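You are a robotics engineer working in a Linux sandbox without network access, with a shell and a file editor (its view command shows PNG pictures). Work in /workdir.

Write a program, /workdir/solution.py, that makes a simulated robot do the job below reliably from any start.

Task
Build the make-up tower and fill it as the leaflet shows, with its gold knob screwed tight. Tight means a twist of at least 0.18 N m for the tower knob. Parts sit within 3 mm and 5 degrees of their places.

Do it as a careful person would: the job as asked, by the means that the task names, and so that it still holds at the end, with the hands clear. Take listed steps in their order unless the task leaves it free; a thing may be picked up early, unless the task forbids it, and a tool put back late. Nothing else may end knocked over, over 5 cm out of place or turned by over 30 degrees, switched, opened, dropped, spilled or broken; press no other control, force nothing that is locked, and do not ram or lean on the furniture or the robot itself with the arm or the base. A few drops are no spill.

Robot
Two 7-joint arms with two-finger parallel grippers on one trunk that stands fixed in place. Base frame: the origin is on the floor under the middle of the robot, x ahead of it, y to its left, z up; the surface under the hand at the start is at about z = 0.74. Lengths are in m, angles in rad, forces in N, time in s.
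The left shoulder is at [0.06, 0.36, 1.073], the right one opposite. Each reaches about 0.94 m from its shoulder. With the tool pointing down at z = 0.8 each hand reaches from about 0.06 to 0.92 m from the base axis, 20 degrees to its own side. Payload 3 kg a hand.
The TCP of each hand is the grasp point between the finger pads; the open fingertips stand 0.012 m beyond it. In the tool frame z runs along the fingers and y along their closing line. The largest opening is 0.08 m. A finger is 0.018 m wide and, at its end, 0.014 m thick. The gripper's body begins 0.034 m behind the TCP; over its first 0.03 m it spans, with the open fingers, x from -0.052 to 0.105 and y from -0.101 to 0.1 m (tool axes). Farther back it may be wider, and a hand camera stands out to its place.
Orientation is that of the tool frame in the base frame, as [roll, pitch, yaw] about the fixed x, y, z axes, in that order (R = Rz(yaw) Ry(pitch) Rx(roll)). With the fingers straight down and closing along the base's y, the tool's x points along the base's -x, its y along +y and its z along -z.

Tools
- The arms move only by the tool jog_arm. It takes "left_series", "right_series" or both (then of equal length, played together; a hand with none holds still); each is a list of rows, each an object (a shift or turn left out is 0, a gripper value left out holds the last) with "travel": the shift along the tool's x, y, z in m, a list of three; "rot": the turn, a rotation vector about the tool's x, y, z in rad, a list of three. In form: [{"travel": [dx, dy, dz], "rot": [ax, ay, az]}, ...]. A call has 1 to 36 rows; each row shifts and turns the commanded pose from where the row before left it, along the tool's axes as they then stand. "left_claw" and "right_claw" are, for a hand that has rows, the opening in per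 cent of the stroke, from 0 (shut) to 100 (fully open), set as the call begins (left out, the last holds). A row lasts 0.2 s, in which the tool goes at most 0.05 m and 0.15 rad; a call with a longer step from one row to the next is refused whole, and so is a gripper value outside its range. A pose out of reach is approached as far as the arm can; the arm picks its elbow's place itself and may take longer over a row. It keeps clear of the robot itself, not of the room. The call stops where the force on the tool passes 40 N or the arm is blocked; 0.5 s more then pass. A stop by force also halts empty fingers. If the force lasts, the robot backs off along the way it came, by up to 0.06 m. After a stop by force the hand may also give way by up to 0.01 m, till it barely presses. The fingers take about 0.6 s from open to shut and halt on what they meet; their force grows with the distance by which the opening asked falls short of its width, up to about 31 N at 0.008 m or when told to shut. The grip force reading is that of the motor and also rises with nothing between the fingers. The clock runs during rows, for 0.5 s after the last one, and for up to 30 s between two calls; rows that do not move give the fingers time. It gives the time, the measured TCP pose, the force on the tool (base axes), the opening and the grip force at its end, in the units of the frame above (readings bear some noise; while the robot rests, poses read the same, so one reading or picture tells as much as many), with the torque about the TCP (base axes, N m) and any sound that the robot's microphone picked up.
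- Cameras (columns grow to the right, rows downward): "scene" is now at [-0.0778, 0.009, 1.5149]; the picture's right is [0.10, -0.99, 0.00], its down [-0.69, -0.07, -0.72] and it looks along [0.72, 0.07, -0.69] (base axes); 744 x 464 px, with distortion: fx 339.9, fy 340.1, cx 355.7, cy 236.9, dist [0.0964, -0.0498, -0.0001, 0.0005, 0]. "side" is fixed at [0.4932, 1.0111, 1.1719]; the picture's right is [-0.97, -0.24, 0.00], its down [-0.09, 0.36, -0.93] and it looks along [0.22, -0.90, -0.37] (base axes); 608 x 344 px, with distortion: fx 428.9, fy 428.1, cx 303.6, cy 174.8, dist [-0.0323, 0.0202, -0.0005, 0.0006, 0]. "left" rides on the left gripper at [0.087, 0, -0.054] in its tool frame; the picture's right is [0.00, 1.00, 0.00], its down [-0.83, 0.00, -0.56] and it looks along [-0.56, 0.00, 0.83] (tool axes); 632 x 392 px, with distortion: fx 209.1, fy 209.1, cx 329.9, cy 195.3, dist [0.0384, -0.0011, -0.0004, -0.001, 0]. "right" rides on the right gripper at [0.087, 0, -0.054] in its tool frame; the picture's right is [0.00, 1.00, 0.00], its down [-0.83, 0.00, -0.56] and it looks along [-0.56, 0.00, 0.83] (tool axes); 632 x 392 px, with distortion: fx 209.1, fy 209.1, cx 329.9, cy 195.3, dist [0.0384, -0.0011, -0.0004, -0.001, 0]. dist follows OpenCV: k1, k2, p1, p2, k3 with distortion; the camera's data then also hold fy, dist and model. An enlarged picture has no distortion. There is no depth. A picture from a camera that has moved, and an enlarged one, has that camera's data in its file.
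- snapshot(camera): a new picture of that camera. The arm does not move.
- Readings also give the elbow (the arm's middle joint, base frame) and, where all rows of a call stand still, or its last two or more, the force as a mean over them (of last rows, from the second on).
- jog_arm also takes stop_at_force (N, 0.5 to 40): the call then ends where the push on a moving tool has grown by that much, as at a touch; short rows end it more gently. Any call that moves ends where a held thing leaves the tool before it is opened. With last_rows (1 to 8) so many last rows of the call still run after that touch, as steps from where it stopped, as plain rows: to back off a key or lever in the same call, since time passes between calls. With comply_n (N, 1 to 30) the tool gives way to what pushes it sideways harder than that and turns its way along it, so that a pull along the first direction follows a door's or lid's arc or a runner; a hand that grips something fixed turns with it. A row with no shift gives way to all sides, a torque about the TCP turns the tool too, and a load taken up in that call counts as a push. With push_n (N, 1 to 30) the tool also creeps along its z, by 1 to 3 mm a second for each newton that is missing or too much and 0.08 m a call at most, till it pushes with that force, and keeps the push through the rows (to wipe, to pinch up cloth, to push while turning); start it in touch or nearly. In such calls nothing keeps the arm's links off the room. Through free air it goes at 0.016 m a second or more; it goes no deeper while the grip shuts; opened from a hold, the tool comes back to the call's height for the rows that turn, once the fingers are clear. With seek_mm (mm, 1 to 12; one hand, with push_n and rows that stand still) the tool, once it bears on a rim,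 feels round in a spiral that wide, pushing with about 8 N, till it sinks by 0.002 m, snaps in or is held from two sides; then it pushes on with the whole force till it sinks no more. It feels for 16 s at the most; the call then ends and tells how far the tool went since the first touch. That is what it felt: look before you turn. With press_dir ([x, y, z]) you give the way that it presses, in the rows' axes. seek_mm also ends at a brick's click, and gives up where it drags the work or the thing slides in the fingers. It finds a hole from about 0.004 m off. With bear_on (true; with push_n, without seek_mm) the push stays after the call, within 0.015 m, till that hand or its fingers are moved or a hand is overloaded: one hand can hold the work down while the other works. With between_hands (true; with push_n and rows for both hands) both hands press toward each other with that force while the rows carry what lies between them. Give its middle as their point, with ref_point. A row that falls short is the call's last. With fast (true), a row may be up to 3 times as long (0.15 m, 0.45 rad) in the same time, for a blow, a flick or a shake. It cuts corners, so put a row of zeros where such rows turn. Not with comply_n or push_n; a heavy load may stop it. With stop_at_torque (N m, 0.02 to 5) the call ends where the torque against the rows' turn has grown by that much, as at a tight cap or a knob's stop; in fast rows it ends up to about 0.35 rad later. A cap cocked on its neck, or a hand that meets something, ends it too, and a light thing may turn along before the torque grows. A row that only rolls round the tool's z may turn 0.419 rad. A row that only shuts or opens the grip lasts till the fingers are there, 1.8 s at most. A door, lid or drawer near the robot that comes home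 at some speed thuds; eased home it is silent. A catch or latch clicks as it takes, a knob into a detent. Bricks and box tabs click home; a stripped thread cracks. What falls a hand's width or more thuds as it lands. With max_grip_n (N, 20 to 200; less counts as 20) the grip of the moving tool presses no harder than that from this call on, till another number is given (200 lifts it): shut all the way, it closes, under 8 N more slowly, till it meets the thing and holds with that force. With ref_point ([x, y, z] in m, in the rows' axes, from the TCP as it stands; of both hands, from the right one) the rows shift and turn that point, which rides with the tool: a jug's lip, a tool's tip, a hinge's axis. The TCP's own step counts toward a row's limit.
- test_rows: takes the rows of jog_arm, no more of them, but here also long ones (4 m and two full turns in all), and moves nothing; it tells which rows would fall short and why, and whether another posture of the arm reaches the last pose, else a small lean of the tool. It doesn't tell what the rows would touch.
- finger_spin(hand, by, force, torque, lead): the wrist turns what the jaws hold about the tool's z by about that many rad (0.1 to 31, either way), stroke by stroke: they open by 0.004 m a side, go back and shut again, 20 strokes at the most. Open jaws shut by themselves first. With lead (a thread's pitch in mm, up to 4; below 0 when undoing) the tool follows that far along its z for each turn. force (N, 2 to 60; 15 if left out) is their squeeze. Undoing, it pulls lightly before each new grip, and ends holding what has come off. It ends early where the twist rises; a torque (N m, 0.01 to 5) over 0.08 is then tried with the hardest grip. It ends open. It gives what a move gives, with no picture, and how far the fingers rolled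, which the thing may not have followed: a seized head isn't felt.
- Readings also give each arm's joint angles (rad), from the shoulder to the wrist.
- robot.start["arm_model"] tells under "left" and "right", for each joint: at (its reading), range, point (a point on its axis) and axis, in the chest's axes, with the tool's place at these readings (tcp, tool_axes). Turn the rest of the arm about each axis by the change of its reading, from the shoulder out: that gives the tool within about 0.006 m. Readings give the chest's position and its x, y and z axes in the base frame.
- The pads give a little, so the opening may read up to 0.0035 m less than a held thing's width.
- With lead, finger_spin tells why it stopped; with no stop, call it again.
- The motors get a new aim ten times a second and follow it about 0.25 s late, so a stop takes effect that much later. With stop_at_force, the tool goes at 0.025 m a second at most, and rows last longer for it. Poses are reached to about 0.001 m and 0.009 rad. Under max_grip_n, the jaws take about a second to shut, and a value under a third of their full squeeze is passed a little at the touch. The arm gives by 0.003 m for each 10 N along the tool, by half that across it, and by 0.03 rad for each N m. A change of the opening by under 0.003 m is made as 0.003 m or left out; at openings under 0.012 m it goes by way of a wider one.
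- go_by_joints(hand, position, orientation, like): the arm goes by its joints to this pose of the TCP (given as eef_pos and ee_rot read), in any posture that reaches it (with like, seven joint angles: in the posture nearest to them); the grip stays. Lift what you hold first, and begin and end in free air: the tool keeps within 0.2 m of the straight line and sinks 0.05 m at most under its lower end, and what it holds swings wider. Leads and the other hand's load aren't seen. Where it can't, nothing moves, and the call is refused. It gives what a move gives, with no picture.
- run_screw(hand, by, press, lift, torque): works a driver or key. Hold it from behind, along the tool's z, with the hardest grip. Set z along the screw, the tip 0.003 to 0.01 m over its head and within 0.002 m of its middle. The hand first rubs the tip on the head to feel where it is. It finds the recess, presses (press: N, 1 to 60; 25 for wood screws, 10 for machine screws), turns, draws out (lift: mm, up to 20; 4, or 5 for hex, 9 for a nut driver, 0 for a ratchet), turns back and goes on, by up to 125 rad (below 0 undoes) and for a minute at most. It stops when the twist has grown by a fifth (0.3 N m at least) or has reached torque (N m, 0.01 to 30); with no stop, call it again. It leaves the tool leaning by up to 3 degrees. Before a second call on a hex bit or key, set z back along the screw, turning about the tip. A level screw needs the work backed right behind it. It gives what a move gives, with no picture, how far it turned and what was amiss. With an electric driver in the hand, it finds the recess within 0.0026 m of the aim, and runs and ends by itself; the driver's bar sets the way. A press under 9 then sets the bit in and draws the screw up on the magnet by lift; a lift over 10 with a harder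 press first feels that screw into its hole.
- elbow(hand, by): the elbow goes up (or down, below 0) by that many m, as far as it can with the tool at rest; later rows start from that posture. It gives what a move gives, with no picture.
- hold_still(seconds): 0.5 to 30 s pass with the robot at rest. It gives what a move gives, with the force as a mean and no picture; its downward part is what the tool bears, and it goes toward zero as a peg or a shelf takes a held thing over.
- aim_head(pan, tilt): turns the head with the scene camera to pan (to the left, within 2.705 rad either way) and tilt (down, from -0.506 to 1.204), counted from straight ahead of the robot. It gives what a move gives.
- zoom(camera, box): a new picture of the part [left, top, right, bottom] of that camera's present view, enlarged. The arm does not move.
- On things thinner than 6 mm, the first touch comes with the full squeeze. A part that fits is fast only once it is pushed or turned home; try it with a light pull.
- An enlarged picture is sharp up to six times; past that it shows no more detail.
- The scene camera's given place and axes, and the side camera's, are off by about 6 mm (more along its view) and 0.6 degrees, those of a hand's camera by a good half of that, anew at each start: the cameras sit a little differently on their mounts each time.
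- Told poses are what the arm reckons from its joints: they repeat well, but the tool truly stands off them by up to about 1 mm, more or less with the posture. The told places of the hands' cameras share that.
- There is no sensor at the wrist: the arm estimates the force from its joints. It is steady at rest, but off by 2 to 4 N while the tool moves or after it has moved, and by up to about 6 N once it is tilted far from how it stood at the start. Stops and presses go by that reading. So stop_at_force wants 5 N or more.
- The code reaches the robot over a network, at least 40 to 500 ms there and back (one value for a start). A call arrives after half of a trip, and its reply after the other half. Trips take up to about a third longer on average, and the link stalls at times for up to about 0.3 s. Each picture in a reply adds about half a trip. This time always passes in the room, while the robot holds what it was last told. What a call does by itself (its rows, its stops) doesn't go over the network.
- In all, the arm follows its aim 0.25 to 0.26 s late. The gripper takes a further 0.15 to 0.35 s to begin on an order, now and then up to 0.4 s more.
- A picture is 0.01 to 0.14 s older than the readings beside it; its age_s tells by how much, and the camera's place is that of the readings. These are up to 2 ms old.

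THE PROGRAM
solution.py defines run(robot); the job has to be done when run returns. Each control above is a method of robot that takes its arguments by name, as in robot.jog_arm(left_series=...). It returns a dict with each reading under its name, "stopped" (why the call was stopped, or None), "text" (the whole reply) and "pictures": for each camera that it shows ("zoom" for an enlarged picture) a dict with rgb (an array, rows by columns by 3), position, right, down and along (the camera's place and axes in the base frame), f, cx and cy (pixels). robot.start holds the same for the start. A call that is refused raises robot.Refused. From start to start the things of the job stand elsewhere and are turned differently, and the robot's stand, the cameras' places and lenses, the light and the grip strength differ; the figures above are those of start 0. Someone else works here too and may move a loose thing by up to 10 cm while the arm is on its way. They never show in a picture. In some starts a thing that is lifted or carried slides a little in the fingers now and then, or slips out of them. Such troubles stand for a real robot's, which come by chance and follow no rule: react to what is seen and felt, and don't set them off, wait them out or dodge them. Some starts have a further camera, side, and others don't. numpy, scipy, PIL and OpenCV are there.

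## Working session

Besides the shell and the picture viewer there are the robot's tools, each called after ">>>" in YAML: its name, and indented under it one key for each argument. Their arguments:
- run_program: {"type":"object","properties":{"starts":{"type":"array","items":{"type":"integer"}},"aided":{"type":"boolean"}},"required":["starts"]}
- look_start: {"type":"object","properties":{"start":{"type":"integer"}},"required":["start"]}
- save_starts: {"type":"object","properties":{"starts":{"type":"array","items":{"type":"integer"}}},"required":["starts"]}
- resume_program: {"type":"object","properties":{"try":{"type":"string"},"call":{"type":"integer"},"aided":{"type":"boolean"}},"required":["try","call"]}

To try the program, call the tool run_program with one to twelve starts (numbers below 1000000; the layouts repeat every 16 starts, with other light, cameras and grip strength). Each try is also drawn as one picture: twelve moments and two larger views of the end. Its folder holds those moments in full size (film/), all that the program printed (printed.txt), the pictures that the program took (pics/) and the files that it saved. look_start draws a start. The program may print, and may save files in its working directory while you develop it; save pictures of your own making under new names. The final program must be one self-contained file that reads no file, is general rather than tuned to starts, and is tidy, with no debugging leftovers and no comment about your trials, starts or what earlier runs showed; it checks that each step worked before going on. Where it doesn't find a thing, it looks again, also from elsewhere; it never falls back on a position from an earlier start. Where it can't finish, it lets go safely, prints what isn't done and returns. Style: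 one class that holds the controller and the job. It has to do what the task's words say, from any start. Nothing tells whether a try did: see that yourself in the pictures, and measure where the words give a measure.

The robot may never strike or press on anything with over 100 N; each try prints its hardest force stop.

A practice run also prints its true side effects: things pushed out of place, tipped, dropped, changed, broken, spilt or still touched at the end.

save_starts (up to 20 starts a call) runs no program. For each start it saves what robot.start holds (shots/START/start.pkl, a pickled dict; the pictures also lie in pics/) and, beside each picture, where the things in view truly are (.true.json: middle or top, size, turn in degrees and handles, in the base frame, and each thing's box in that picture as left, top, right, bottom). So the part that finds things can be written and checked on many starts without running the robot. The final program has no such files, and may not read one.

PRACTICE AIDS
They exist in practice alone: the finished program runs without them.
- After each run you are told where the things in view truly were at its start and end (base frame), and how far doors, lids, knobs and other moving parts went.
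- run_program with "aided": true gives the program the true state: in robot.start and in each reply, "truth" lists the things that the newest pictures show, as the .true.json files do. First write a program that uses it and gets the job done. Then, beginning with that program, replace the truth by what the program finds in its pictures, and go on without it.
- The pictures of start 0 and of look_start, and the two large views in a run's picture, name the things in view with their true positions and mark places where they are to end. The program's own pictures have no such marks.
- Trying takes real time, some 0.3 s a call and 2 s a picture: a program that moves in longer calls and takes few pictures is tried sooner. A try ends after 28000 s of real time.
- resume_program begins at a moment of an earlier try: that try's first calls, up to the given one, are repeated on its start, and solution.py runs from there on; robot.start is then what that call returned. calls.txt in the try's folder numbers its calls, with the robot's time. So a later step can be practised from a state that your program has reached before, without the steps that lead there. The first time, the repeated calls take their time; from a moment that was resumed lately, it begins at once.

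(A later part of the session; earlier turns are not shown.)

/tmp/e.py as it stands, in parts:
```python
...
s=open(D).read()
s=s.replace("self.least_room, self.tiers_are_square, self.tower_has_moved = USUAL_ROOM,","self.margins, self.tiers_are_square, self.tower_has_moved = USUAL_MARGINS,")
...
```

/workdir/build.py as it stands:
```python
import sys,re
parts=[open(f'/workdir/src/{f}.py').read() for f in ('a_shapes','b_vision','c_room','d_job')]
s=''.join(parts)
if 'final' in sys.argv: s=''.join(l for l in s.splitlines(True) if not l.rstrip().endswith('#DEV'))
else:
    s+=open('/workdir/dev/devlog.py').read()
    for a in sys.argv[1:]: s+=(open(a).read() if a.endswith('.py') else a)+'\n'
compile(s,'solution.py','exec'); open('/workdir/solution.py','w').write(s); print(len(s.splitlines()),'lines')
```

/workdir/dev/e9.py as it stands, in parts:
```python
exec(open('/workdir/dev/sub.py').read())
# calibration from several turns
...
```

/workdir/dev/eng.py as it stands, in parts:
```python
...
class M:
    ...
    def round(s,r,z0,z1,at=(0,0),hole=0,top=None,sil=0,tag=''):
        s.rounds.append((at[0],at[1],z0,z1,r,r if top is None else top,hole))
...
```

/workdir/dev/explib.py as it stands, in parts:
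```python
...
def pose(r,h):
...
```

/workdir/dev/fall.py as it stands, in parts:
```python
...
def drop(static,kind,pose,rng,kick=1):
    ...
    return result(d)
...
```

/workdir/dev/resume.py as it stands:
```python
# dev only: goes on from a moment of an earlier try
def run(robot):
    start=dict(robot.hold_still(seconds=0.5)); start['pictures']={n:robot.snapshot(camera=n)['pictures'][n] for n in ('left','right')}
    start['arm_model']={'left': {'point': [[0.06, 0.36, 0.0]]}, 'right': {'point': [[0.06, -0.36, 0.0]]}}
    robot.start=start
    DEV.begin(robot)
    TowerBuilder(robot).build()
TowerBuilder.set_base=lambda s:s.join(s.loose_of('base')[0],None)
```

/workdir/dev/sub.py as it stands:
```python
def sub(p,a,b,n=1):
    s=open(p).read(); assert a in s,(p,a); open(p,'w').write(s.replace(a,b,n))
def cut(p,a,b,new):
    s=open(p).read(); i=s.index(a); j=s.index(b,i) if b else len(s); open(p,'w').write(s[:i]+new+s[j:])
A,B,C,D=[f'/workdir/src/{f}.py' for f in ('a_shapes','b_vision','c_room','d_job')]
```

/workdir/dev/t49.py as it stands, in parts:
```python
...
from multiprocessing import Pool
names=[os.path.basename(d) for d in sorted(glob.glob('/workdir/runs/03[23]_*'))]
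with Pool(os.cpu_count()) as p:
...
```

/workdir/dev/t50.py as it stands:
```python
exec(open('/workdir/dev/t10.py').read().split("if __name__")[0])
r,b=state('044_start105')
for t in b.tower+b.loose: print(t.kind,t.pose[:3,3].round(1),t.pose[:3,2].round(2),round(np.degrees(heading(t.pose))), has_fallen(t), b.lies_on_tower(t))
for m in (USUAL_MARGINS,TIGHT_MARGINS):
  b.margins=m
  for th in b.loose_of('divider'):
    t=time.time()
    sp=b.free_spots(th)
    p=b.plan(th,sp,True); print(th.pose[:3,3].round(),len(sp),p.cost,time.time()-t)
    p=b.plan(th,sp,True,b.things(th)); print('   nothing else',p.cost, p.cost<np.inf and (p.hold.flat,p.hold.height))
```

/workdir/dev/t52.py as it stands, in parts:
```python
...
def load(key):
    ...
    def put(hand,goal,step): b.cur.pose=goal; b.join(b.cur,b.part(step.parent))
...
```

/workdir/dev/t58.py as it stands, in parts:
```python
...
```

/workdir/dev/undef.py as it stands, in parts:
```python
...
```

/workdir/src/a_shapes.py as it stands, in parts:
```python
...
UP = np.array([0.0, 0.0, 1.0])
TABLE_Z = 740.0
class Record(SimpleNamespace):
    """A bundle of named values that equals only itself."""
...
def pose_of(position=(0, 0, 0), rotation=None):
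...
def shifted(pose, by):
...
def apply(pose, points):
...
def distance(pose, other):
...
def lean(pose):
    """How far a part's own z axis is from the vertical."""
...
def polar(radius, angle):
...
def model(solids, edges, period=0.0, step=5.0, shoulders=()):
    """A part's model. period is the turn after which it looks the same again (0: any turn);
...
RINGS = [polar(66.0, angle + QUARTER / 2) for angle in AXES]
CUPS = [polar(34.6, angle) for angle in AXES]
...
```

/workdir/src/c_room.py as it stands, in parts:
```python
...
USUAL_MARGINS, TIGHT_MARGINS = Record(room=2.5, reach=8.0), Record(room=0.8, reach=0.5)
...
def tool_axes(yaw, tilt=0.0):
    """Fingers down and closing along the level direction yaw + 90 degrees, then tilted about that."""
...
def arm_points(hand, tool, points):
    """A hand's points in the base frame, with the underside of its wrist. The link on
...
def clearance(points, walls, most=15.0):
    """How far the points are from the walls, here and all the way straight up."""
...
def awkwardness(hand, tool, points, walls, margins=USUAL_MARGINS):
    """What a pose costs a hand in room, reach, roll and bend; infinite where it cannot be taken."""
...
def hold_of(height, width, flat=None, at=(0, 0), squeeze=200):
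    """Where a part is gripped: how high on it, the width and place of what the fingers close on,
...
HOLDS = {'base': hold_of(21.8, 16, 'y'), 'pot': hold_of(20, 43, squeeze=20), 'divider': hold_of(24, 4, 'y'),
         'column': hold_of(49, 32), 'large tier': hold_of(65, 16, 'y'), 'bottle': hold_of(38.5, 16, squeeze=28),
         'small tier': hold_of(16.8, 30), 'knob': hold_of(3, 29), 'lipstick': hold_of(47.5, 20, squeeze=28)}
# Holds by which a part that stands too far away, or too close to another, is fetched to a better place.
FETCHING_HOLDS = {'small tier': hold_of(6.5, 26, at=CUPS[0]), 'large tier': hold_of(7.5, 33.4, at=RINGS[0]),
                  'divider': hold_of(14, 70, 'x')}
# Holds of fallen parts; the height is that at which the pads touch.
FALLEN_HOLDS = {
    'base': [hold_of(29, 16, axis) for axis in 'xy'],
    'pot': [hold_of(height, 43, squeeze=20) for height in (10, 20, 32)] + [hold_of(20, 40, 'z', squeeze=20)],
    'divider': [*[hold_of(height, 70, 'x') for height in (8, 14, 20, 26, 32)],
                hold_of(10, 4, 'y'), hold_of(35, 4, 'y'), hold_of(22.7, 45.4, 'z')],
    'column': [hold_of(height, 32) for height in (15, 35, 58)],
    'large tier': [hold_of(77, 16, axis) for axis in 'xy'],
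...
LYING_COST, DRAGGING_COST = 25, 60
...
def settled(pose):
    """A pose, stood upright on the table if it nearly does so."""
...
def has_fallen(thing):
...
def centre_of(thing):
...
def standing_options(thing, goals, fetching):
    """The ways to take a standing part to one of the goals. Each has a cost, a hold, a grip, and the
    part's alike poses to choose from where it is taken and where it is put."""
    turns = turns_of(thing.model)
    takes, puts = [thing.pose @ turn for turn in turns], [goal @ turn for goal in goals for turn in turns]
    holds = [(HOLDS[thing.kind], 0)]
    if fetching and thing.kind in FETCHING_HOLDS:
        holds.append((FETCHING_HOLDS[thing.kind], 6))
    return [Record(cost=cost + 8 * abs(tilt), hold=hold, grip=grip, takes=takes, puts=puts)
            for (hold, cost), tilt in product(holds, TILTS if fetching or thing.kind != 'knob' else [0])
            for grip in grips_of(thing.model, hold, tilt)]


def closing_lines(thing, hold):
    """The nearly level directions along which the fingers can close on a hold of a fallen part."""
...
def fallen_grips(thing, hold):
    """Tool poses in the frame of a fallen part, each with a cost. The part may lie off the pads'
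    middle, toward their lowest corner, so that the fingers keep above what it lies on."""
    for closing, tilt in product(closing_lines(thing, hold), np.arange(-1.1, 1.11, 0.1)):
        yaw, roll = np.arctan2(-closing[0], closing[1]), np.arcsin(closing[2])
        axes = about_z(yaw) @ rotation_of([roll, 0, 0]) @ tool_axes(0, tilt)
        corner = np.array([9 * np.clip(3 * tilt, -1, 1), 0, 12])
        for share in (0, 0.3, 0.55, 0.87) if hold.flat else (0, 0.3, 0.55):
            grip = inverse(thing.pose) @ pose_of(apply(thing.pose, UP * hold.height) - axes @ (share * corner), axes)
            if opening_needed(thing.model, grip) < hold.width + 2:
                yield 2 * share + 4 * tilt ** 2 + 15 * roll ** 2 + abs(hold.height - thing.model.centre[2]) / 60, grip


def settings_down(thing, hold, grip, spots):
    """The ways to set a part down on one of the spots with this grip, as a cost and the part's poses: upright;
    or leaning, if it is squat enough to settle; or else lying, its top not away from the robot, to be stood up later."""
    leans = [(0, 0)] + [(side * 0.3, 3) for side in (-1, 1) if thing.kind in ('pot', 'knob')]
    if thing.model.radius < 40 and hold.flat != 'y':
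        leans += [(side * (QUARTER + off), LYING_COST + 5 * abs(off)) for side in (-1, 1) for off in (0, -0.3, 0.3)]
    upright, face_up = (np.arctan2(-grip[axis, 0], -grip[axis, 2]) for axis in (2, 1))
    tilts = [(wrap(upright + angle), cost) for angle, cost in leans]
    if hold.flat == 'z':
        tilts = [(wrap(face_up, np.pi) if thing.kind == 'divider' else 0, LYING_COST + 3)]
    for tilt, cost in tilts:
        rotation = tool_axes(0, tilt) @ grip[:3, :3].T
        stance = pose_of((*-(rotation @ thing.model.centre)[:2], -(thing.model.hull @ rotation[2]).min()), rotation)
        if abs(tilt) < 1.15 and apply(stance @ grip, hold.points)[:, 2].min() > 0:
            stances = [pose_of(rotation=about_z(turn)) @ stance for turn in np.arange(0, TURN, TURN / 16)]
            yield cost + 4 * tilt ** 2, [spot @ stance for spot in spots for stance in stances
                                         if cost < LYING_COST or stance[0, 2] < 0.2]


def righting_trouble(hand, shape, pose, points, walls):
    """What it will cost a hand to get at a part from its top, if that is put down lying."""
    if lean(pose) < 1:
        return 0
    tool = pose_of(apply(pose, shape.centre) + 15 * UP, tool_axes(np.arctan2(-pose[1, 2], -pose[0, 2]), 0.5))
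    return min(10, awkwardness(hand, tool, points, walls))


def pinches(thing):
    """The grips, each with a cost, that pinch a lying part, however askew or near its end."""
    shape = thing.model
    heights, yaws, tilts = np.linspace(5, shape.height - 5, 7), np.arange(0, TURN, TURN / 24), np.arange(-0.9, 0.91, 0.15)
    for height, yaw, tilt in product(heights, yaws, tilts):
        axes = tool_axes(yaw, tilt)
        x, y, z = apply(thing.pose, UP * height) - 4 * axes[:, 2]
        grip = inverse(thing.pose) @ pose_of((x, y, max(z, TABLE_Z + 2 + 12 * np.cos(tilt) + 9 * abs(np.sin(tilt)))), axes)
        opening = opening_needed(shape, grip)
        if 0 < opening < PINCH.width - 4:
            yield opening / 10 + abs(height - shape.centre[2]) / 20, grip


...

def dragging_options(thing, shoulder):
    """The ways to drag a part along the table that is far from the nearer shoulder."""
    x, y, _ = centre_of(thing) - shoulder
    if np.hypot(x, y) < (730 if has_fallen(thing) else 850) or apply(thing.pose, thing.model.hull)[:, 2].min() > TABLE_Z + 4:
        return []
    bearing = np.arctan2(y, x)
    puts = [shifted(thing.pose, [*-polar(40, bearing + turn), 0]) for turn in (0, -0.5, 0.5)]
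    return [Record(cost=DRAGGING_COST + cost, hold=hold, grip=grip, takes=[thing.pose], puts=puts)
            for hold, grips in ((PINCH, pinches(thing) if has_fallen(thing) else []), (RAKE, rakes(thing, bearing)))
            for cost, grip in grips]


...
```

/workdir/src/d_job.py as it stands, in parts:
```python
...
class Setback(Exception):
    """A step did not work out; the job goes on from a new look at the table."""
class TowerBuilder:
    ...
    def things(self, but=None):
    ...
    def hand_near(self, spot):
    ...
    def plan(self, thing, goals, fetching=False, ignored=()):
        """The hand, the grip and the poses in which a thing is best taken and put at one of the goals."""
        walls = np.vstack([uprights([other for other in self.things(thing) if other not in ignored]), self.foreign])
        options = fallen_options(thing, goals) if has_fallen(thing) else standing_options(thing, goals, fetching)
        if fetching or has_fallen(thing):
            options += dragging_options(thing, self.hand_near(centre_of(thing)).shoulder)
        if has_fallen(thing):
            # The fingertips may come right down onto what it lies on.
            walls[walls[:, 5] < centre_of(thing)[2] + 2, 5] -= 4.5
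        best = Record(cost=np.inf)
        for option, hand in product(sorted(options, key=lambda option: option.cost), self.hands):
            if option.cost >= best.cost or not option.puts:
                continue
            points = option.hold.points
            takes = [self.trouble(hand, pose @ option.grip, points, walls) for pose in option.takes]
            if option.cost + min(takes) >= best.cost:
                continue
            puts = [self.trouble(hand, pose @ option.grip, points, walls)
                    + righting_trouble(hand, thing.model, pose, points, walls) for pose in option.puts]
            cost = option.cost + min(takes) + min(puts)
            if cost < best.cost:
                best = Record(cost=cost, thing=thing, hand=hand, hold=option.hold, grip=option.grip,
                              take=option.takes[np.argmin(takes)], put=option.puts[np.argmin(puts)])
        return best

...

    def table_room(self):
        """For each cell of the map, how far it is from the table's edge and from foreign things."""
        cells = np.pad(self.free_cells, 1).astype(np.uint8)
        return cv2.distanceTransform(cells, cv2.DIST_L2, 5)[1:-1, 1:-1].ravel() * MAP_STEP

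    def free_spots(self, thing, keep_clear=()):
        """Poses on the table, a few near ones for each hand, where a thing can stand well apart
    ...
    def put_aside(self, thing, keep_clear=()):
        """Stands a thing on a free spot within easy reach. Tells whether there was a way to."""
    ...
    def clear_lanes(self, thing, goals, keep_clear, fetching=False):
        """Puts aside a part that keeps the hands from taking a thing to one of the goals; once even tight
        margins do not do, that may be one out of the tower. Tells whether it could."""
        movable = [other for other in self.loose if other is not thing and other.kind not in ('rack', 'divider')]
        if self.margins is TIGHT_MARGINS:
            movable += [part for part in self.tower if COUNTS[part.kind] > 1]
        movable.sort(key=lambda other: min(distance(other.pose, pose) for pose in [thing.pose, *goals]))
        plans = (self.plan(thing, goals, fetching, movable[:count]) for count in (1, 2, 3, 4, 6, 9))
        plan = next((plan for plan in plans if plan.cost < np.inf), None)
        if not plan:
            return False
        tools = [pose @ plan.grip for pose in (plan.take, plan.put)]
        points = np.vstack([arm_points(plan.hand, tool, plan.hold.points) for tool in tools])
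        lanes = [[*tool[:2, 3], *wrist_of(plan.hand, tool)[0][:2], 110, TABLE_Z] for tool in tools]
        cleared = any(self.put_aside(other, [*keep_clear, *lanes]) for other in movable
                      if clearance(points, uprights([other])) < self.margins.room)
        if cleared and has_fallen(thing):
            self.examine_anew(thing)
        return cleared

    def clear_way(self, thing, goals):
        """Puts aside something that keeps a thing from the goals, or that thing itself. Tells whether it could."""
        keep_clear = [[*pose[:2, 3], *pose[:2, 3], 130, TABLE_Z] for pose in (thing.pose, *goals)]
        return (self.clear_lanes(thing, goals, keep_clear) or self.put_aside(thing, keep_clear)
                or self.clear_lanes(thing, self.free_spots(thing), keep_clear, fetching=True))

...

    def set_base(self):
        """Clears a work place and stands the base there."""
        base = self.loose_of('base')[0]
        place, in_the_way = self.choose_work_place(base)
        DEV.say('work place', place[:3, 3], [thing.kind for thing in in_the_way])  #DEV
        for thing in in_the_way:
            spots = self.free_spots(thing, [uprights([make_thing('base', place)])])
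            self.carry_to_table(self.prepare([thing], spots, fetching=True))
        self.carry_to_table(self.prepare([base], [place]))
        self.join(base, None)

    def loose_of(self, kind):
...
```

```bash
cd /workdir && python - <<'E'
exec(open('dev/sub.py').read())
cut(C,"FETCHING_HOLDS = {","# Holds of fallen parts","""FETCHING_HOLDS = {'small tier': [hold_of(6.5, 26, at=CUPS[0])], 'large tier': [hold_of(7.5, 33.4, at=RINGS[0])],
                  'divider': [hold_of(14, 70, 'x'), hold_of(24, 4, 'y', (22, 0))]}
""")
cut(C,"    holds = [(HOLDS[thing.kind], 0)]","    return [Record(cost=cost + 8","""    holds = [(HOLDS[thing.kind], 0)] + [(hold, 6) for hold in FETCHING_HOLDS.get(thing.kind, []) if fetching]
""")
sub(C,"""    'divider': [*[hold_of(height, 70, 'x') for height in (8, 14, 20, 26, 32)],
                hold_of(10, 4, 'y'), hold_of(35, 4, 'y'), hold_of(22.7, 45.4, 'z')],""","""    'divider': [*[hold_of(height, 70, 'x') for height in (8, 14, 20, 26, 32)], hold_of(22.7, 45.4, 'z'),
                *[hold_of(height, 4, 'y', (x, 0)) for height in (10, 35) for x in (0, -22, 22)]],""")
sub(C,"""    for closing, tilt in product(closing_lines(thing, hold), np.arange(-1.1, 1.11, 0.1)):""","""    at = np.array([*hold.at, hold.height])
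    for closing, tilt in product(closing_lines(thing, hold), np.arange(-1.1, 1.11, 0.1)):""")
sub(C,"apply(thing.pose, UP * hold.height) - axes","apply(thing.pose, at) - axes")
sub(C,"abs(hold.height - thing.model.centre[2]) / 60","np.linalg.norm(at - thing.model.centre) / 60")
E
export OMP_NUM_THREADS=1 OPENBLAS_NUM_THREADS=1; python dev/t52.py 98.10 97.15 99.9 105.3 93.18 100.4 105.5 91.9| cut -c1-200; FALLS=falls python dev/t52.py divider | awk '$3!="ok" || NF>14' | cut -c1-200; python dev/t50.py | tail -8
```

```text
('divider', '100.4') ok 1 [675.  27. 782.] r18 1.71 pot>! pot>! div*>! pot*! pot* div*> div* 4s
('pot', '105.3') FAIL 1 [853. 187. 761.] r254 1.55 pot*>DRAG there is no way to take the pot to i 25s
('bottle', '97.15') ok 1 [ 713. -228.  753.] r215 1.57 bot*> bot* 1s
('divider', '105.5') ok 1 [672.  67. 763.] r60 1.57 pot>! pot>! div*>! pot*! pot* div*> div* 24s
('divider', '98.10') ok 1 [595.  -3. 780.] r85 2.19 div*> div*> div* 2s
('divider', '91.9') ok 1 [723.  19. 763.] r60 1.57 pot>! pot>! div*>! pot*! pot* div*> div* 25s
('divider', '99.9') FAIL 1 [630.  65. 781.] r84 0.34 there is no way to take the divider  25s
('bottle', '93.18') FAIL 1 [ 897. -271.  753.] r387 1.57 there is no way to take the bottle t 10s
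('divider', 3) ok 1 [636. 127. 788.] r41 1.23 pot>! pot>! div*>! pot*! pot* div*> div* 4s
('divider', 4) OFF 1 [515. 158. 742.] r207 1.57 
('divider', 9) ok 1 [803. -29. 742.] r136 1.57 div*> div*> div*> div*> div*> div*> div*> div* 26s
('divider', 14) OFF 1 [534.  -3. 755.] r128 2.20 
('divider', 13) ok 1 [674.  -3. 784.] r11 1.63 div>! div*>! div*>! div*! div* 17s
('divider', 16) ok 1 [696.  25. 779.] r30 1.22 pot>! div*>! pot*! div*> div* 16s
('divider', 24) OFF 1 [517.  44. 756.] r141 1.62 
('divider', 26) OFF 1 [529.  17. 758.] r130 2.01 
('divider', 28) FAIL 1 [669.  14. 782.] r4 1.66 there is no way to take the divider  1s
('divider', 21) ok 1 [843.  -1. 742.] r177 1.57 div>! div*>! div*>! div*! div*> div* 29s
[633. 101. 765.] 6 inf 0.9215490818023682
   nothing else 2.2849455329911277 ('x', 20)
[693. 338. 742.] 6 29.201970678334664 4.56051778793335
   nothing else 29.1181640008805 ('x', 20)
[633. 101. 765.] 6 inf 1.242203712463379
   nothing else 2.2849455329911277 ('x', 20)
[693. 338. 742.] 6 29.201970678334664 4.062180042266846
   nothing else 29.1181640008805 ('x', 20)
```

```bash
cd /workdir && export OMP_NUM_THREADS=1 OPENBLAS_NUM_THREADS=1; V=1 FALLS=falls python dev/t52.py divider:9 | cut -c1-200; cat > dev/t59.py <<'E'
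exec(open('/workdir/dev/t52.py').read().rsplit("if __name__",1)[0])
for key in [k for a in sys.argv[1:] for k in F if str(k[1])==a or f'{k[0]}:{k[1]}'==a]:
    b,t=load(key); b.margins=TIGHT_MARGINS; print(key,t.pose[:3].round(2)); sp=b.free_spots(t)
    near=sorted(b.things(t),key=lambda o:distance(o.pose,t.pose))
    for n in range(6):
        p=b.plan(t,sp,True,near[:n]); print('  ignoring',n,near[n-1].kind if n else '',near[n-1].pose[:3,3].round(),round(p.cost,1),p.cost<np.inf and (p.hold.flat,p.hold.height,p.hold.width),'| it:',b.plan(near[n-1],b.free_spots(near[n-1]),True).cost if n and near[n-1].kind in HOLDS else '')
E
python dev/t59.py 99.9 105.3 93.18; FALLS=falls python dev/t59.py divider:28
```

```text
div*> right x 26 70 33.2 take [781. -27. 742.] [ 1.   -0.08  0.  ] put [ 811. -488.  755.] [-0.37 -0.88 -0.3 ] toolz [ 0.2  -0.02 -0.98]
div*> right x 32 70 29.3 take [ 811. -486.  742.] [-0.38 -0.92  0.  ] put [ 811. -488.  742.] [-0.37 -0.88  0.3 ] toolz [ 0.15  0.36 -0.92]
div*> right x 26 70 30.7 take [ 810. -489.  742.] [-0.38 -0.92  0.  ] put [ 811. -488.  742.] [-0.37 -0.88  0.3 ] toolz [ 0.11  0.27 -0.96]
div*> right x 8 70 31.6 take [ 810. -489.  742.] [-0.38 -0.92  0.  ] put [ 811. -488.  755.] [-0.37 -0.88 -0.3 ] toolz [ 0.08  0.18 -0.98]
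div*> right z 22.7 45.4 32.1 take [ 811. -486.  742.] [-0.38 -0.92  0.  ] put [ 811. -487.  742.] [-0.38 -0.92  0.  ] toolz [-0. -0. -1.]
div*> right x 20 70 32.2 take [ 811. -487.  742.] [-0.38 -0.92  0.  ] put [702. 176. 755.] [-0.88 -0.37 -0.3 ] toolz [-0. -0. -1.]
div*> right x 32 70 13.4 take [704. 176. 742.] [-0.92 -0.38  0.  ] put [678. 162. 740.] [ 0. -0.  1.] toolz [ 0.44  0.18 -0.88]
div* left y 24 4 2.9 take [678. 162. 740.] [0. 0. 1.] put [668.  48. 752.] [0. 0. 1.] toolz [ 0.  0. -1.]
('divider', 9) ok 1 [803. -29. 742.] r136 1.57 div*> div*> div*> div*> div*> div*> div*> div* 28s
('divider', '99.9') [[  0.97   0.07   0.22 625.35]
 [ -0.01   0.97  -0.25  70.03]
 [ -0.24   0.24   0.94 760.68]]
  ignoring 0  [ 689. -501.  740.] inf False | it: 
  ignoring 1 pot [626.  39. 752.] 1.8 ('y', 35, 4) | it: inf
  ignoring 2 divider [672.  58. 752.] 1.8 ('y', 35, 4) | it: 9.012982407097443
  ignoring 3 base [672.  -8. 740.] 1.8 ('y', 35, 4) | it: 1.9640604599180511
  ignoring 4 pot [719.  39. 752.] 1.0 ('x', 20, 70) | it: 1.2478741635726476
  ignoring 5 pot [626. -54. 752.] 1.0 ('x', 20, 70) | it: 1.066413801021266
('pot', '105.3') [[  0.01  -0.05  -1.   878.31]
 [  0.19   0.98  -0.05 187.96]
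 [  0.98  -0.19   0.02 760.99]]
  ignoring 0  [ 680. -393.  740.] 74.0 (None, 0, 71) | it: 
  ignoring 1 large tier [841. 295. 740.] 6.8 (None, 32, 43) | it: 1.4592716833148116
  ignoring 2 pot [719.  54. 752.] 6.8 (None, 32, 43) | it: 0.7720479155123509
  ignoring 3 base [672.   8. 740.] 6.8 (None, 32, 43) | it: 2.3102318621923232
  ignoring 4 divider [661. 371. 748.] 6.8 (None, 32, 43) | it: 2.8403424352559727
  ignoring 5 pot [626.  54. 752.] 6.8 (None, 32, 43) | it: 0.6151799647955335
('bottle', '93.18') [[   0.1     0.26    0.96  873.46]
 [   0.34    0.9    -0.28 -264.06]
 [  -0.93    0.36   -0.    753.5 ]]
  ignoring 0  [739. 507. 740.] inf False | it: 
  ignoring 1 knob [ 914. -244.  740.] 34.4 (None, 48, 16) | it: inf
  ignoring 2 small tier [ 813. -199.  740.] 34.4 (None, 48, 16) | it: 0.8264980094044182
  ignoring 3 lipstick [ 828. -341.  740.] 28.7 (None, 10, 27) | it: 0.4117647606321411
  ignoring 4 lipstick [ 743. -286.  740.] 28.7 (None, 10, 27) | it: 0.001840104815465374
  ignoring 5 lipstick [ 642. -138.  740.] 28.7 (None, 10, 27) | it: 0.0017043868395020816
('divider', 28) [[  0.67   0.74   0.08 667.71]
 [  0.12  -0.    -0.99  36.16]
 [ -0.73   0.67  -0.09 783.74]]
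  ignoring 0  [ 873. -465.  740.] inf False | it: 
  ignoring 1 base [668.  18. 740.] inf False | it: inf
  ignoring 2 divider [668.  83. 752.] inf False | it: 2.8204001850978444
  ignoring 3 pot [714.  64. 752.] inf False | it: 2.9319573119544047
  ignoring 4 pot [621.  64. 752.] inf False | it: 1.046034560289895
  ignoring 5 divider [733.  18. 752.] inf False | it: 3.04034537552489
```

```bash
cd /workdir && export OMP_NUM_THREADS=1 OPENBLAS_NUM_THREADS=1; python - <<'E'
exec(open('dev/sub.py').read())
cut(C,"    'divider': [*[hold_of(height, 70, 'x')","    'column': [hold_of(height, 32)","""    'divider': [*[hold_of(height, 70, 'x') for height in (8, 14, 20, 26, 32)],
                *[hold_of(height, 4, 'y', (x, 0)) for height in (8, 39) for x in (0, -22, 22)],
                *[hold_of(22.7, 45.4, 'z', (x, 0)) for x in (0, -18, 18)]],
""")
cut(C,"    tool = pose_of(apply(pose, shape.centre) + 15 * UP","def pinches",'''    spot, yaw = apply(pose, shape.centre) + 15 * UP, np.arctan2(-pose[1, 2], -pose[0, 2])
    return min(12, *(cost + awkwardness(hand, pose_of(spot, tool_axes(yaw, tilt)), points, walls)
                     for tilt, cost in ((0.8, 0), (0.5, 6))))


''')
cut(D,"    def clear_way(self","    def set_base(self):",'''    def clear_way(self, thing, places):
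        """Puts aside something that keeps a thing from the places, or that thing itself. Tells whether it could."""
        keep_clear = [[*pose[:2, 3], *pose[:2, 3], 130, TABLE_Z] for pose in (thing.pose, *places)]
        return (places and self.clear_lanes(thing, places, keep_clear) or self.put_aside(thing, keep_clear)
                or self.clear_lanes(thing, self.free_spots(thing), keep_clear, fetching=True))

    def prepare(self, things, places=(), fetching=False):
        """A plan that takes one of the things to one of the places, or else to a free spot. First moves what
        makes that impossible; where nothing can be moved, the hands make do with tight margins."""
        for _ in range(8):
            plan = min((self.plan(thing, places or self.free_spots(thing), fetching) for thing in things),
                       key=lambda plan: plan.cost)
            if plan.cost < np.inf:
                return plan
            if not any(self.clear_way(thing, places) for thing in things):
                if self.margins is TIGHT_MARGINS:
                    break
                self.margins = TIGHT_MARGINS
        raise Setback(f'there is no way to take the {things[0].kind} to its place')

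''')
E
FALLS=falls python dev/t52.py divider | awk '$3!="ok" || NF>13' | cut -c1-200; python dev/t52.py 98.10 97.15 99.9 105.3 93.18 100.4 105.5 91.9| cut -c1-200
```

```text
('divider', 3) ok 1 [636. 127. 788.] r41 1.23 pot>! div*>! pot*! div*> div* 4s
('divider', 4) OFF 1 [515. 158. 742.] r207 1.57 
('divider', 0) ok 1 [800. -89. 742.] r187 1.57 lip> div*> div*> div* 19s
('divider', 7) ok 1 [737. -86. 765.] r115 1.95 bot> div*> div*> div* 6s
('divider', 13) ok 1 [674.  -3. 784.] r11 1.63 div>! div*>! div*>! div*! div* 14s
('divider', 14) OFF 1 [534.  -3. 755.] r128 2.20 
('divider', 9) ok 1 [803. -29. 742.] r136 1.57 div*> div*> div*> div*> div*> div*> div*> div* 68s
('divider', 16) ok 1 [696.  25. 779.] r30 1.22 pot>! div*>! pot*! div*> div* 15s
('divider', 19) ok 1 [811. -78. 742.] r156 1.57 div*>!DRAG div*>! div*>! div*! 23s
('divider', 24) OFF 1 [517.  44. 756.] r141 1.62 
('divider', 26) OFF 1 [529.  17. 758.] r130 2.01 
('divider', 21) ok 1 [843.  -1. 742.] r177 1.57 div>! div*>! div*>! div*! div* 24s
('divider', 28) FAIL 1 [669.  14. 782.] r4 1.66 there is no way to take the divider  2s
('divider', '100.4') ok 1 [675.  27. 782.] r18 1.71 pot>! div*>! pot*! div*> div* 3s
('pot', '105.3') FAIL 1 [853. 187. 761.] r254 1.55 pot*>DRAG there is no way to take the pot to i 16s
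('bottle', '97.15') ok 1 [ 713. -228.  753.] r215 1.57 bot*> bot* 1s
('divider', '105.5') ok 1 [672.  67. 763.] r60 1.57 pot>! div*>! pot*! div*> div* 16s
('divider', '98.10') ok 1 [595.  -3. 780.] r85 2.19 div*> div*> div* 2s
('divider', '99.9') ok 1 [630.  65. 781.] r84 0.34 div*> div* 2s
('bottle', '93.18') FAIL 1 [ 897. -271.  753.] r387 1.57 there is no way to take the bottle t 8s
('divider', '91.9') ok 1 [723.  19. 763.] r60 1.57 pot>! pot>! div*>! pot*! pot* div*> div* 26s
```

```bash
cd /workdir && export OMP_NUM_THREADS=1 OPENBLAS_NUM_THREADS=1; V=1 FALLS=falls python dev/t52.py divider:9 | cut -c1-200 & cat > dev/t60.py <<'E'
exec(open('/workdir/dev/t52.py').read().rsplit("if __name__",1)[0])
b,t=load(('pot','105.3'))
p=b.plan(t,b.free_spots(t),True); print(p.take[:3,3],p.put[:3,3])
t.pose=settled(drop([x for x in b.things(t) if distance(x.pose,p.put)<250],'pot',shifted(p.put,UP*.5),np.random.default_rng(0),0)); print(centre_of(t))
lt=b.loose_of('large tier')[0]; kc=[[*t.pose[:2,3],*t.pose[:2,3],130,TABLE_Z]]
print([s[:2,3] for s in b.free_spots(lt)],[s[:2,3] for s in b.free_spots(lt,kc)], b.plan(lt,b.free_spots(lt,kc),True).cost)
for m in (USUAL_MARGINS,TIGHT_MARGINS):
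    b.margins=m; print(b.plan(t,b.free_spots(t),True).cost,b.plan(t,b.free_spots(t),True,[lt]).cost)
E
python dev/t60.py; wait; FALLS=falls python dev/t58.py divider:9 divider:19 divider:28 divider:21
```

```text
[878.314 187.958 760.993] [848.113 214.185 760.993]
[955.871 366.502 761.445]
[array([792.5, 232.5]), array([812.5, 277.5]), array([742.5, 232.5]), array([ 787.5, -497.5]), array([677.5, 232.5]), array([727.5, 227.5])] [array([767.5, 227.5]), array([717.5, 227.5]), array([802.5, 192.5]), array([ 787.5, -497.5]), array([677.5, 232.5]), array([727.5, 227.5])] 1.4561348849259386
inf inf
inf inf
div*> right x 26 70 39.2 take [781. -27. 742.] [ 1.   -0.08  0.  ] put [ 811. -488.  755.] [-0.37 -0.88 -0.3 ] toolz [ 0.2  -0.02 -0.98]
div*> right x 32 70 35.3 take [ 811. -486.  742.] [-0.38 -0.92  0.  ] put [ 811. -488.  742.] [-0.37 -0.88  0.3 ] toolz [ 0.15  0.36 -0.92]
div*> right x 26 70 36.7 take [ 810. -489.  742.] [-0.38 -0.92  0.  ] put [ 811. -488.  742.] [-0.37 -0.88  0.3 ] toolz [ 0.11  0.27 -0.96]
div*> right x 8 70 37.6 take [ 810. -489.  742.] [-0.38 -0.92  0.  ] put [ 811. -488.  755.] [-0.37 -0.88 -0.3 ] toolz [ 0.08  0.18 -0.98]
div*> right z 22.7 45.4 38.1 take [ 811. -486.  742.] [-0.38 -0.92  0.  ] put [ 811. -487.  742.] [-0.38 -0.92  0.  ] toolz [-0. -0. -1.]
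div*> right x 20 70 38.2 take [ 811. -487.  742.] [-0.38 -0.92  0.  ] put [702. 176. 755.] [-0.88 -0.37 -0.3 ] toolz [-0. -0. -1.]
div*> right x 32 70 13.4 take [704. 176. 742.] [-0.92 -0.38  0.  ] put [678. 162. 740.] [ 0. -0.  1.] toolz [ 0.44  0.18 -0.88]
div* left y 24 4 2.9 take [678. 162. 740.] [0. 0. 1.] put [668.  48. 752.] [0. 0. 1.] toolz [ 0.  0. -1.]
('divider', 9) ok 1 [803. -29. 742.] r136 1.57 div*> div*> div*> div*> div*> div*> div*> div* 66s
```

View /tmp/m.png

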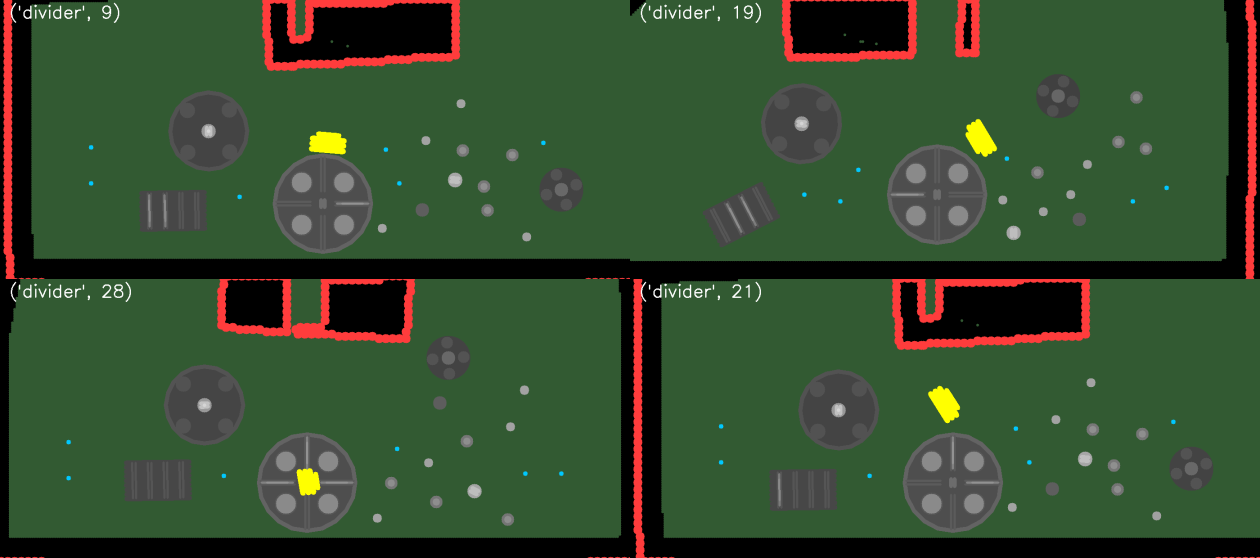

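```bash
cd /workdir && export OMP_NUM_THREADS=1 OPENBLAS_NUM_THREADS=1; cat > dev/t61.py <<'E'
exec(open('/workdir/dev/t52.py').read().rsplit("if __name__",1)[0])
b,t=load(('divider',28)); sp=b.free_spots(t)
for h in FALLEN_HOLDS['divider']:
    g=list(fallen_grips(t,h)); print(h.flat,h.height,h.at,len(closing_lines(t,h)),len(g),sum(len(list(settings_down(t,h,x,sp))) for c,x in g))
# how often has a divider in a random attitude no option at all?
rng=np.random.default_rng(0); n=0
for k in range(150):
    R=Rotation.random(random_state=k).as_matrix(); t.pose=pose_of((700,200,800),R)
    if has_fallen(t) and not any(True for h in FALLEN_HOLDS['divider'] for c,x in fallen_grips(t,h) for s in settings_down(t,h,x,sp[:1])): n+=1; print(R[2].round(2))
print(n)
E
FALLS=falls python dev/t61.py
```

```text
x 8 (0, 0) 0 0 0
x 14 (0, 0) 0 0 0
x 20 (0, 0) 0 0 0
x 26 (0, 0) 0 0 0
x 32 (0, 0) 0 0 0
y 8 (0, 0) 0 0 0
y 8 (-22, 0) 0 0 0
y 8 (22, 0) 0 0 0
y 39 (0, 0) 0 0 0
y 39 (-22, 0) 0 0 0
y 39 (22, 0) 0 0 0
z 22.7 (0, 0) 2 158 6
z 22.7 (-18, 0) 2 184 6
z 22.7 (18, 0) 2 84 6
[ 0.64 -0.01 -0.77]
[-0.6   0.4  -0.69]
[ 0.67 -0.02 -0.74]
[ 0.65 -0.39 -0.65]
4
```

```bash
cd /workdir && export OMP_NUM_THREADS=1 OPENBLAS_NUM_THREADS=1; python - <<'E'
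exec(open('dev/sub.py').read())
sub(C,'''    """The ways to set a part down on one of the spots with this grip, as a cost and the part's poses: upright;
    or leaning, if it is squat enough to settle; or else lying, its top not away from the robot, to be stood up later."""''',
'''    """The ways to set a part down on one of the spots with this grip, as a cost and the part's poses: upright; or
    leaning, if it is squat enough to settle; or else lying or just as it hangs, its top not away from the robot."""''')
sub(C,"    for tilt, cost in tilts:\n","    for tilt, cost in [*tilts, (0, LYING_COST + 20)]:\n")
sub(C,'''def dragging_options(thing, shoulder):
    """The ways to drag a part along the table that is far from the nearer shoulder."""''','''def dragging_options(thing, shoulder, walls):
    """The ways to drag a part along the table that is far from the nearer shoulder."""''')
sub(C,"""    puts = [shifted(thing.pose, [*-polar(40, bearing + turn), 0]) for turn in (0, -0.5, 0.5)]
""","""    puts = [shifted(thing.pose, [*-polar(40, bearing + turn), 0]) for turn in (0, -0.5, 0.5, -1, 1)]
    puts = [put for put in puts if clearance(apply(put, thing.model.skin[:, :3]), walls) > -1]
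""")
sub(D,"self.hand_near(centre_of(thing)).shoulder)","self.hand_near(centre_of(thing)).shoulder, walls)")
cut(C,"def righting_trouble","def pinches","")
sub(D,"+ righting_trouble(hand, thing.model, pose, points, walls) for pose","+ self.righting_trouble(hand, thing, pose, points, walls) for pose")
sub(D,"    def table_room(self):",'''    def righting_trouble(self, hand, thing, pose, points, walls):
        """What it will cost a hand to get at a part from its top, if that is put down lying; more where that was tried."""
        if lean(pose) < 1:
            return 0
        spot, yaw = apply(pose, thing.model.centre) + 15 * UP, np.arctan2(-pose[1, 2], -pose[0, 2])
        tries = sum(np.linalg.norm(tried[:3, 3] - spot) < 50 for _, tried in self.tried_takes)
        steep, flat = (awkwardness(hand, pose_of(spot, tool_axes(yaw, tilt)), points, walls) for tilt in (0.5, 0.8))
        return min(flat, steep + 6, 12) + 6 * tries

    def table_room(self):''')
sub(D,"""        points = np.vstack([arm_points(plan.hand, tool, plan.hold.points) for tool in tools])
""","""        points = np.vstack([apply(plan.put, thing.model.skin[:, :3]),
                            *[arm_points(plan.hand, tool, plan.hold.points) for tool in tools]])
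""")
E
sed -n '/def clear_lanes/,/def clear_way/p' src/d_job.py; FALLS=falls python dev/t52.py divider:9 divider:28 | cut -c1-200;  python dev/t52.py 105.3 93.18
```

```text
    def clear_lanes(self, thing, goals, keep_clear, fetching=False):
        """Puts aside a part that keeps the hands from taking a thing to one of the goals; once even tight
        margins do not do, that may be one out of the tower. Tells whether it could."""
        movable = [other for other in self.loose if other is not thing and other.kind not in ('rack', 'divider')]
        if self.margins is TIGHT_MARGINS:
            movable += [part for part in self.tower if COUNTS[part.kind] > 1]
        movable.sort(key=lambda other: min(distance(other.pose, pose) for pose in [thing.pose, *goals]))
        plans = (self.plan(thing, goals, fetching, movable[:count]) for count in (1, 2, 3, 4, 6, 9))
        plan = next((plan for plan in plans if plan.cost < np.inf), None)
        if not plan:
            return False
        tools = [pose @ plan.grip for pose in (plan.take, plan.put)]
        points = np.vstack([apply(plan.put, thing.model.skin[:, :3]),
                            *[arm_points(plan.hand, tool, plan.hold.points) for tool in tools]])
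        lanes = [[*tool[:2, 3], *wrist_of(plan.hand, tool)[0][:2], 110, TABLE_Z] for tool in tools]
        cleared = any(self.put_aside(other, [*keep_clear, *lanes]) for other in movable
                      if clearance(points, uprights([other])) < self.margins.room)
        if cleared and has_fallen(thing):
            self.examine_anew(thing)
        return cleared

    def clear_way(self, thing, places):
('divider', 28) ok 1 [669.  14. 782.] r4 1.66 div*>! div*>! div*>! div*! 22s
('divider', 9) ok 1 [803. -29. 742.] r136 1.57 div*> div*> div*> div*> div* 29s
('pot', '105.3') ok 1 [853. 187. 761.] r254 1.55 pot*>DRAG pot*> pot* 4s
('bottle', '93.18') FAIL 1 [ 897. -271.  753.] r387 1.57 there is no way to take the bottle t 10s
```

```bash
cd /workdir && export OMP_NUM_THREADS=1 OPENBLAS_NUM_THREADS=1; python - <<'E'
exec(open('dev/sub.py').read())
cut(D,"    def clear_lanes(self","        movable = [other",'''    def clear_lanes(self, thing, places, keep_clear):
        """Puts aside a part that keeps the hands from taking a thing to one of the places, or else to a free spot.
        Once even tight margins do not do, that may be one out of the tower. Tells whether it could."""
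''')
sub(D,"""for pose in [thing.pose, *goals]))
        plans = (self.plan(thing, goals, fetching, movable[:count]) for count in (1, 2, 3, 4, 6, 9))""","""for pose in [thing.pose, *places]))
        goals = places or self.free_spots(thing)
        plans = (self.plan(thing, goals, not places, movable[:count]) for count in (1, 2, 3, 4, 6, 9))""")
sub(D,"or self.clear_lanes(thing, self.free_spots(thing), keep_clear, fetching=True))","or self.clear_lanes(thing, (), keep_clear))")
E
sed -i "s#glob.glob('/workdir/runs/03\[23\]_\*'))#glob.glob('/workdir/runs/03[23]_*')+glob.glob('/workdir/runs/044_*'))#" dev/t49.py; timeout 570 python dev/t49.py
```

```text
start71 colL> basL> larL~0.8 botR~0.2 smaR~0.6 lipR~0.2 lipR~0.2
start72 potL> potL> basR>~0.4 larL~0.2 smaR>~0.4 knoR>~0.2 lipR~0.2
start73 basL>~0.2 potL~0.2 lipR~0.6
start74 potL> botL> basR> divL~0.2 larL~0.2 botR~0.2 smaR~0.6
start75 botR> basR>~0.4 potL~0.2 colR~0.4 larL~0.2 smaR~0.2 lipR> lipR~0.2
start76 potL> lipL> basL>~0.4 botR~0.2 lipR> smaR~0.4 lipR>
start77 potR> basL>~0.2 potL~0.4 botR~0.2 knoR>~0.6
start78 basL> divL~0.2 larL~0.6 botR~0.2 smaR~0.4 knoR>~0.2 lipL~0.2
start79 colR> basL>~0.2 potL~0.4 larL~0.2 botR~0.8 smaR~0.4 lipR> lipR~0.2
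start80 potL> lipR> basL> potL~0.4 larL~0.2 botR~0.2 knoR>~0.2 lipR> smaR~0.8 lipR~0.2 lipR~0.6
start81 potL> basR> potL~0.2 lipR~0.2 lipR~0.2
start82 potL> basL> larL~0.2 smaR~0.6 lipR~0.2 lipR~0.2
start71 colL> basL> larL~0.8 botR~0.2 smaR~0.4 lipR~0.2 lipR~0.2
start83 potL> botR> basR> larL~0.2
start84 basL> potL~0.2 colR~0.6 lipR> lipR> lipR~0.4
start85 basR> potL~0.4 potL~0.4 botR~0.2 smaR~0.2 lipR> lipR~0.6
start86 potL> lipL> basL> colR~0.6 smaR~0.6 lipR~0.2
start87 colL> basL> larL~0.8 botR~0.2 smaR~0.4 lipR~0.2 lipR~0.2
start88 potL> potL> basR>~0.4 larL~0.2 smaR>~0.4 lipR~0.2
start89 basL>~0.2 potL~0.2 lipR~0.6
start90 potL> botL> basR> divL~0.2 larL~0.2 botR~0.2 FAIL no bottle is to be seen
start91 botR> basR>~0.4 colR~0.4 larL~0.2 smaR~0.2 lipR> lipR~0.2
start92 potL> lipL> basL>~0.4 botR~0.2 lipR> smaR~0.4 lipR>
start93 potR> basL>~0.2 potL~0.4 botR~0.2 knoR>~0.6
start100 basL> potL~0.2 colR~0.6 lipR> lipR> lipR~0.4
start101 basR> potL~0.4 potL~0.4 botR~0.2 smaR~0.2 lipR> lipR~0.6
start102 potL>~0.2 lipL> basL> colR~0.6 smaR~0.6 lipR~0.2
start103 colL> basL> larL~0.8 botR~0.2 smaR~0.4 lipR~0.2 lipR~0.2
start104 potL> potL> basR>~0.4 larL~0.2 smaR>~0.4 knoR>~0.2 lipR~0.2
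start105 basL>~0.2 potL~0.2 lipR~0.6
start94 basL> divL~0.2 larL~0.6 botR~0.2 smaR~0.4 knoR>~0.2 lipL~0.2
start95 colR> basL>~0.2 potL~0.4 larL~0.2 botR~0.8 smaR~0.4 lipR> lipR~0.2
start96 potL> lipR> basL> potL~0.4 larL~0.2 lipR> smaR~0.8 lipR~0.2 lipR~0.6
start97 potL> basR> potL~0.2 lipR~0.2 lipR~0.2
start98 potL> basL> larL~0.2 smaR~0.6 lipR~0.2 lipR~0.2
start99 potL> botR> basR> larL~0.2
```

```bash
cd /workdir && tail -3 runs/044_start105/calls.txt; python build.py dev/resume.py "STEPS=STEPS[:2]; TowerBuilder.inspect=lambda s:None; DEV_SETBACKS=5"; python dev/undef.py | grep UNDEF; grep -n "SETBACK" runs/044_start105/log.txt | head -5; (OMP_NUM_THREADS=1 OPENBLAS_NUM_THREADS=1 nice python dev/t52.py > /tmp/t52_c.txt 2>&1 &)
```

```text
425 1210.3 s zoom
426 1242.5 s jog_arm
427 1244.5 s jog_arm
2354 lines
205:[242 474] SETBACK the divider has slipped out of the fingers
241:[307 713] SETBACK the divider has slipped out of the fingers
262:[342 798] SETBACK the divider has slipped out of the fingers
296:[398 1009] SETBACK there is no way to take the divider to its place
300:[405 1050] SETBACK there is no way to take the divider to its place
```

>>> resume_program:
  try: "044_start105"
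  call: 398

```text
start 105: the program ran to its end; ended at 1065 s after 34 calls; force stops 0; side effects: none; picture: runs/045_start105/film.png
truly, at the start (base frame, m): tower base middle [0.803, 0.048, 0.757], turned -81.0 degrees; cream pot middle [0.824, 0.466, 0.76], turned -9.0 degrees; divider middle [0.668, 0.475, 0.771], turned -5.0 degrees; cream pot middle [0.571, 0.347, 0.76], turned -4.0 degrees; divider middle [0.665, 0.44, 0.771], turned -5.0 degrees; cream pot middle [0.707, 0.291, 0.76], turned -102.0 degrees; divider middle [0.662, 0.405, 0.771], turned -5.0 degrees; cream pot middle [0.621, 0.169, 0.76], turned -53.0 degrees; divider middle [0.659, 0.37, 0.771], turned -5.0 degrees; tower column middle [0.643, -0.141, 0.784], turned 57.0 degrees; large tier middle [0.84, 0.295, 0.791], turned -90.0 degrees; small tier middle [0.813, -0.231, 0.755], turned 118.0 degrees; serum bottle middle [0.7, -0.264, 0.767], turned 54.0 degrees; black lipstick middle [0.695, -0.337, 0.774], turned 178.0 degrees; serum bottle middle [0.627, -0.315, 0.767], turned 80.0 degrees; black lipstick middle [0.74, -0.34, 0.774], turned 75.0 degrees
truly, at the end (base frame, m): tower base middle [0.672, 0.007, 0.757], turned 180.0 degrees; cream pot middle [0.718, -0.039, 0.772], turned -28.0 degrees; divider middle [0.672, -0.058, 0.775], turned -90.0 degrees; cream pot middle [0.719, 0.054, 0.772], turned -123.0 degrees; divider middle [0.673, 0.073, 0.775], turned -90.0 degrees; cream pot middle [0.625, -0.04, 0.772], turned 153.0 degrees; divider middle [0.635, 0.085, 0.78], turned -4.0 degrees; cream pot middle [0.625, 0.053, 0.772], turned -38.0 degrees; divider middle [0.708, 0.322, 0.742], turned 44.0 degrees; tower column middle [0.643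, -0.141, 0.784], turned 57.0 degrees; large tier middle [0.802, 0.249, 0.791], turned -90.0 degrees; small tier middle [0.813, -0.231, 0.755], turned 118.0 degrees; serum bottle middle [0.7, -0.264, 0.767], turned 54.0 degrees; black lipstick middle [0.695, -0.337, 0.774], turned 178.0 degrees; serum bottle middle [0.627, -0.315, 0.767], turned 80.0 degrees; black lipstick middle [0.74, -0.34, 0.774], turned 75.0 degrees
Setback: the left hand was stopped on its way: out of reach.
Setback: the left hand was stopped on its way: out of reach.
Setback: the left hand was stopped on its way: out of reach.
Setback: the left hand was stopped on its way: out of reach.
Setback: the left hand was stopped on its way: out of reach.
Setback: the left hand was stopped on its way: out of reach.
Not done: 1 x base not in place, 4 x pot not in place, 4 x divider not in place, 1 x column not in place, 1 x large tier not in place, 4 x bottle not in place, 1 x small tier not in place, 1 x knob not in place, 4 x lipstick not in place.
```

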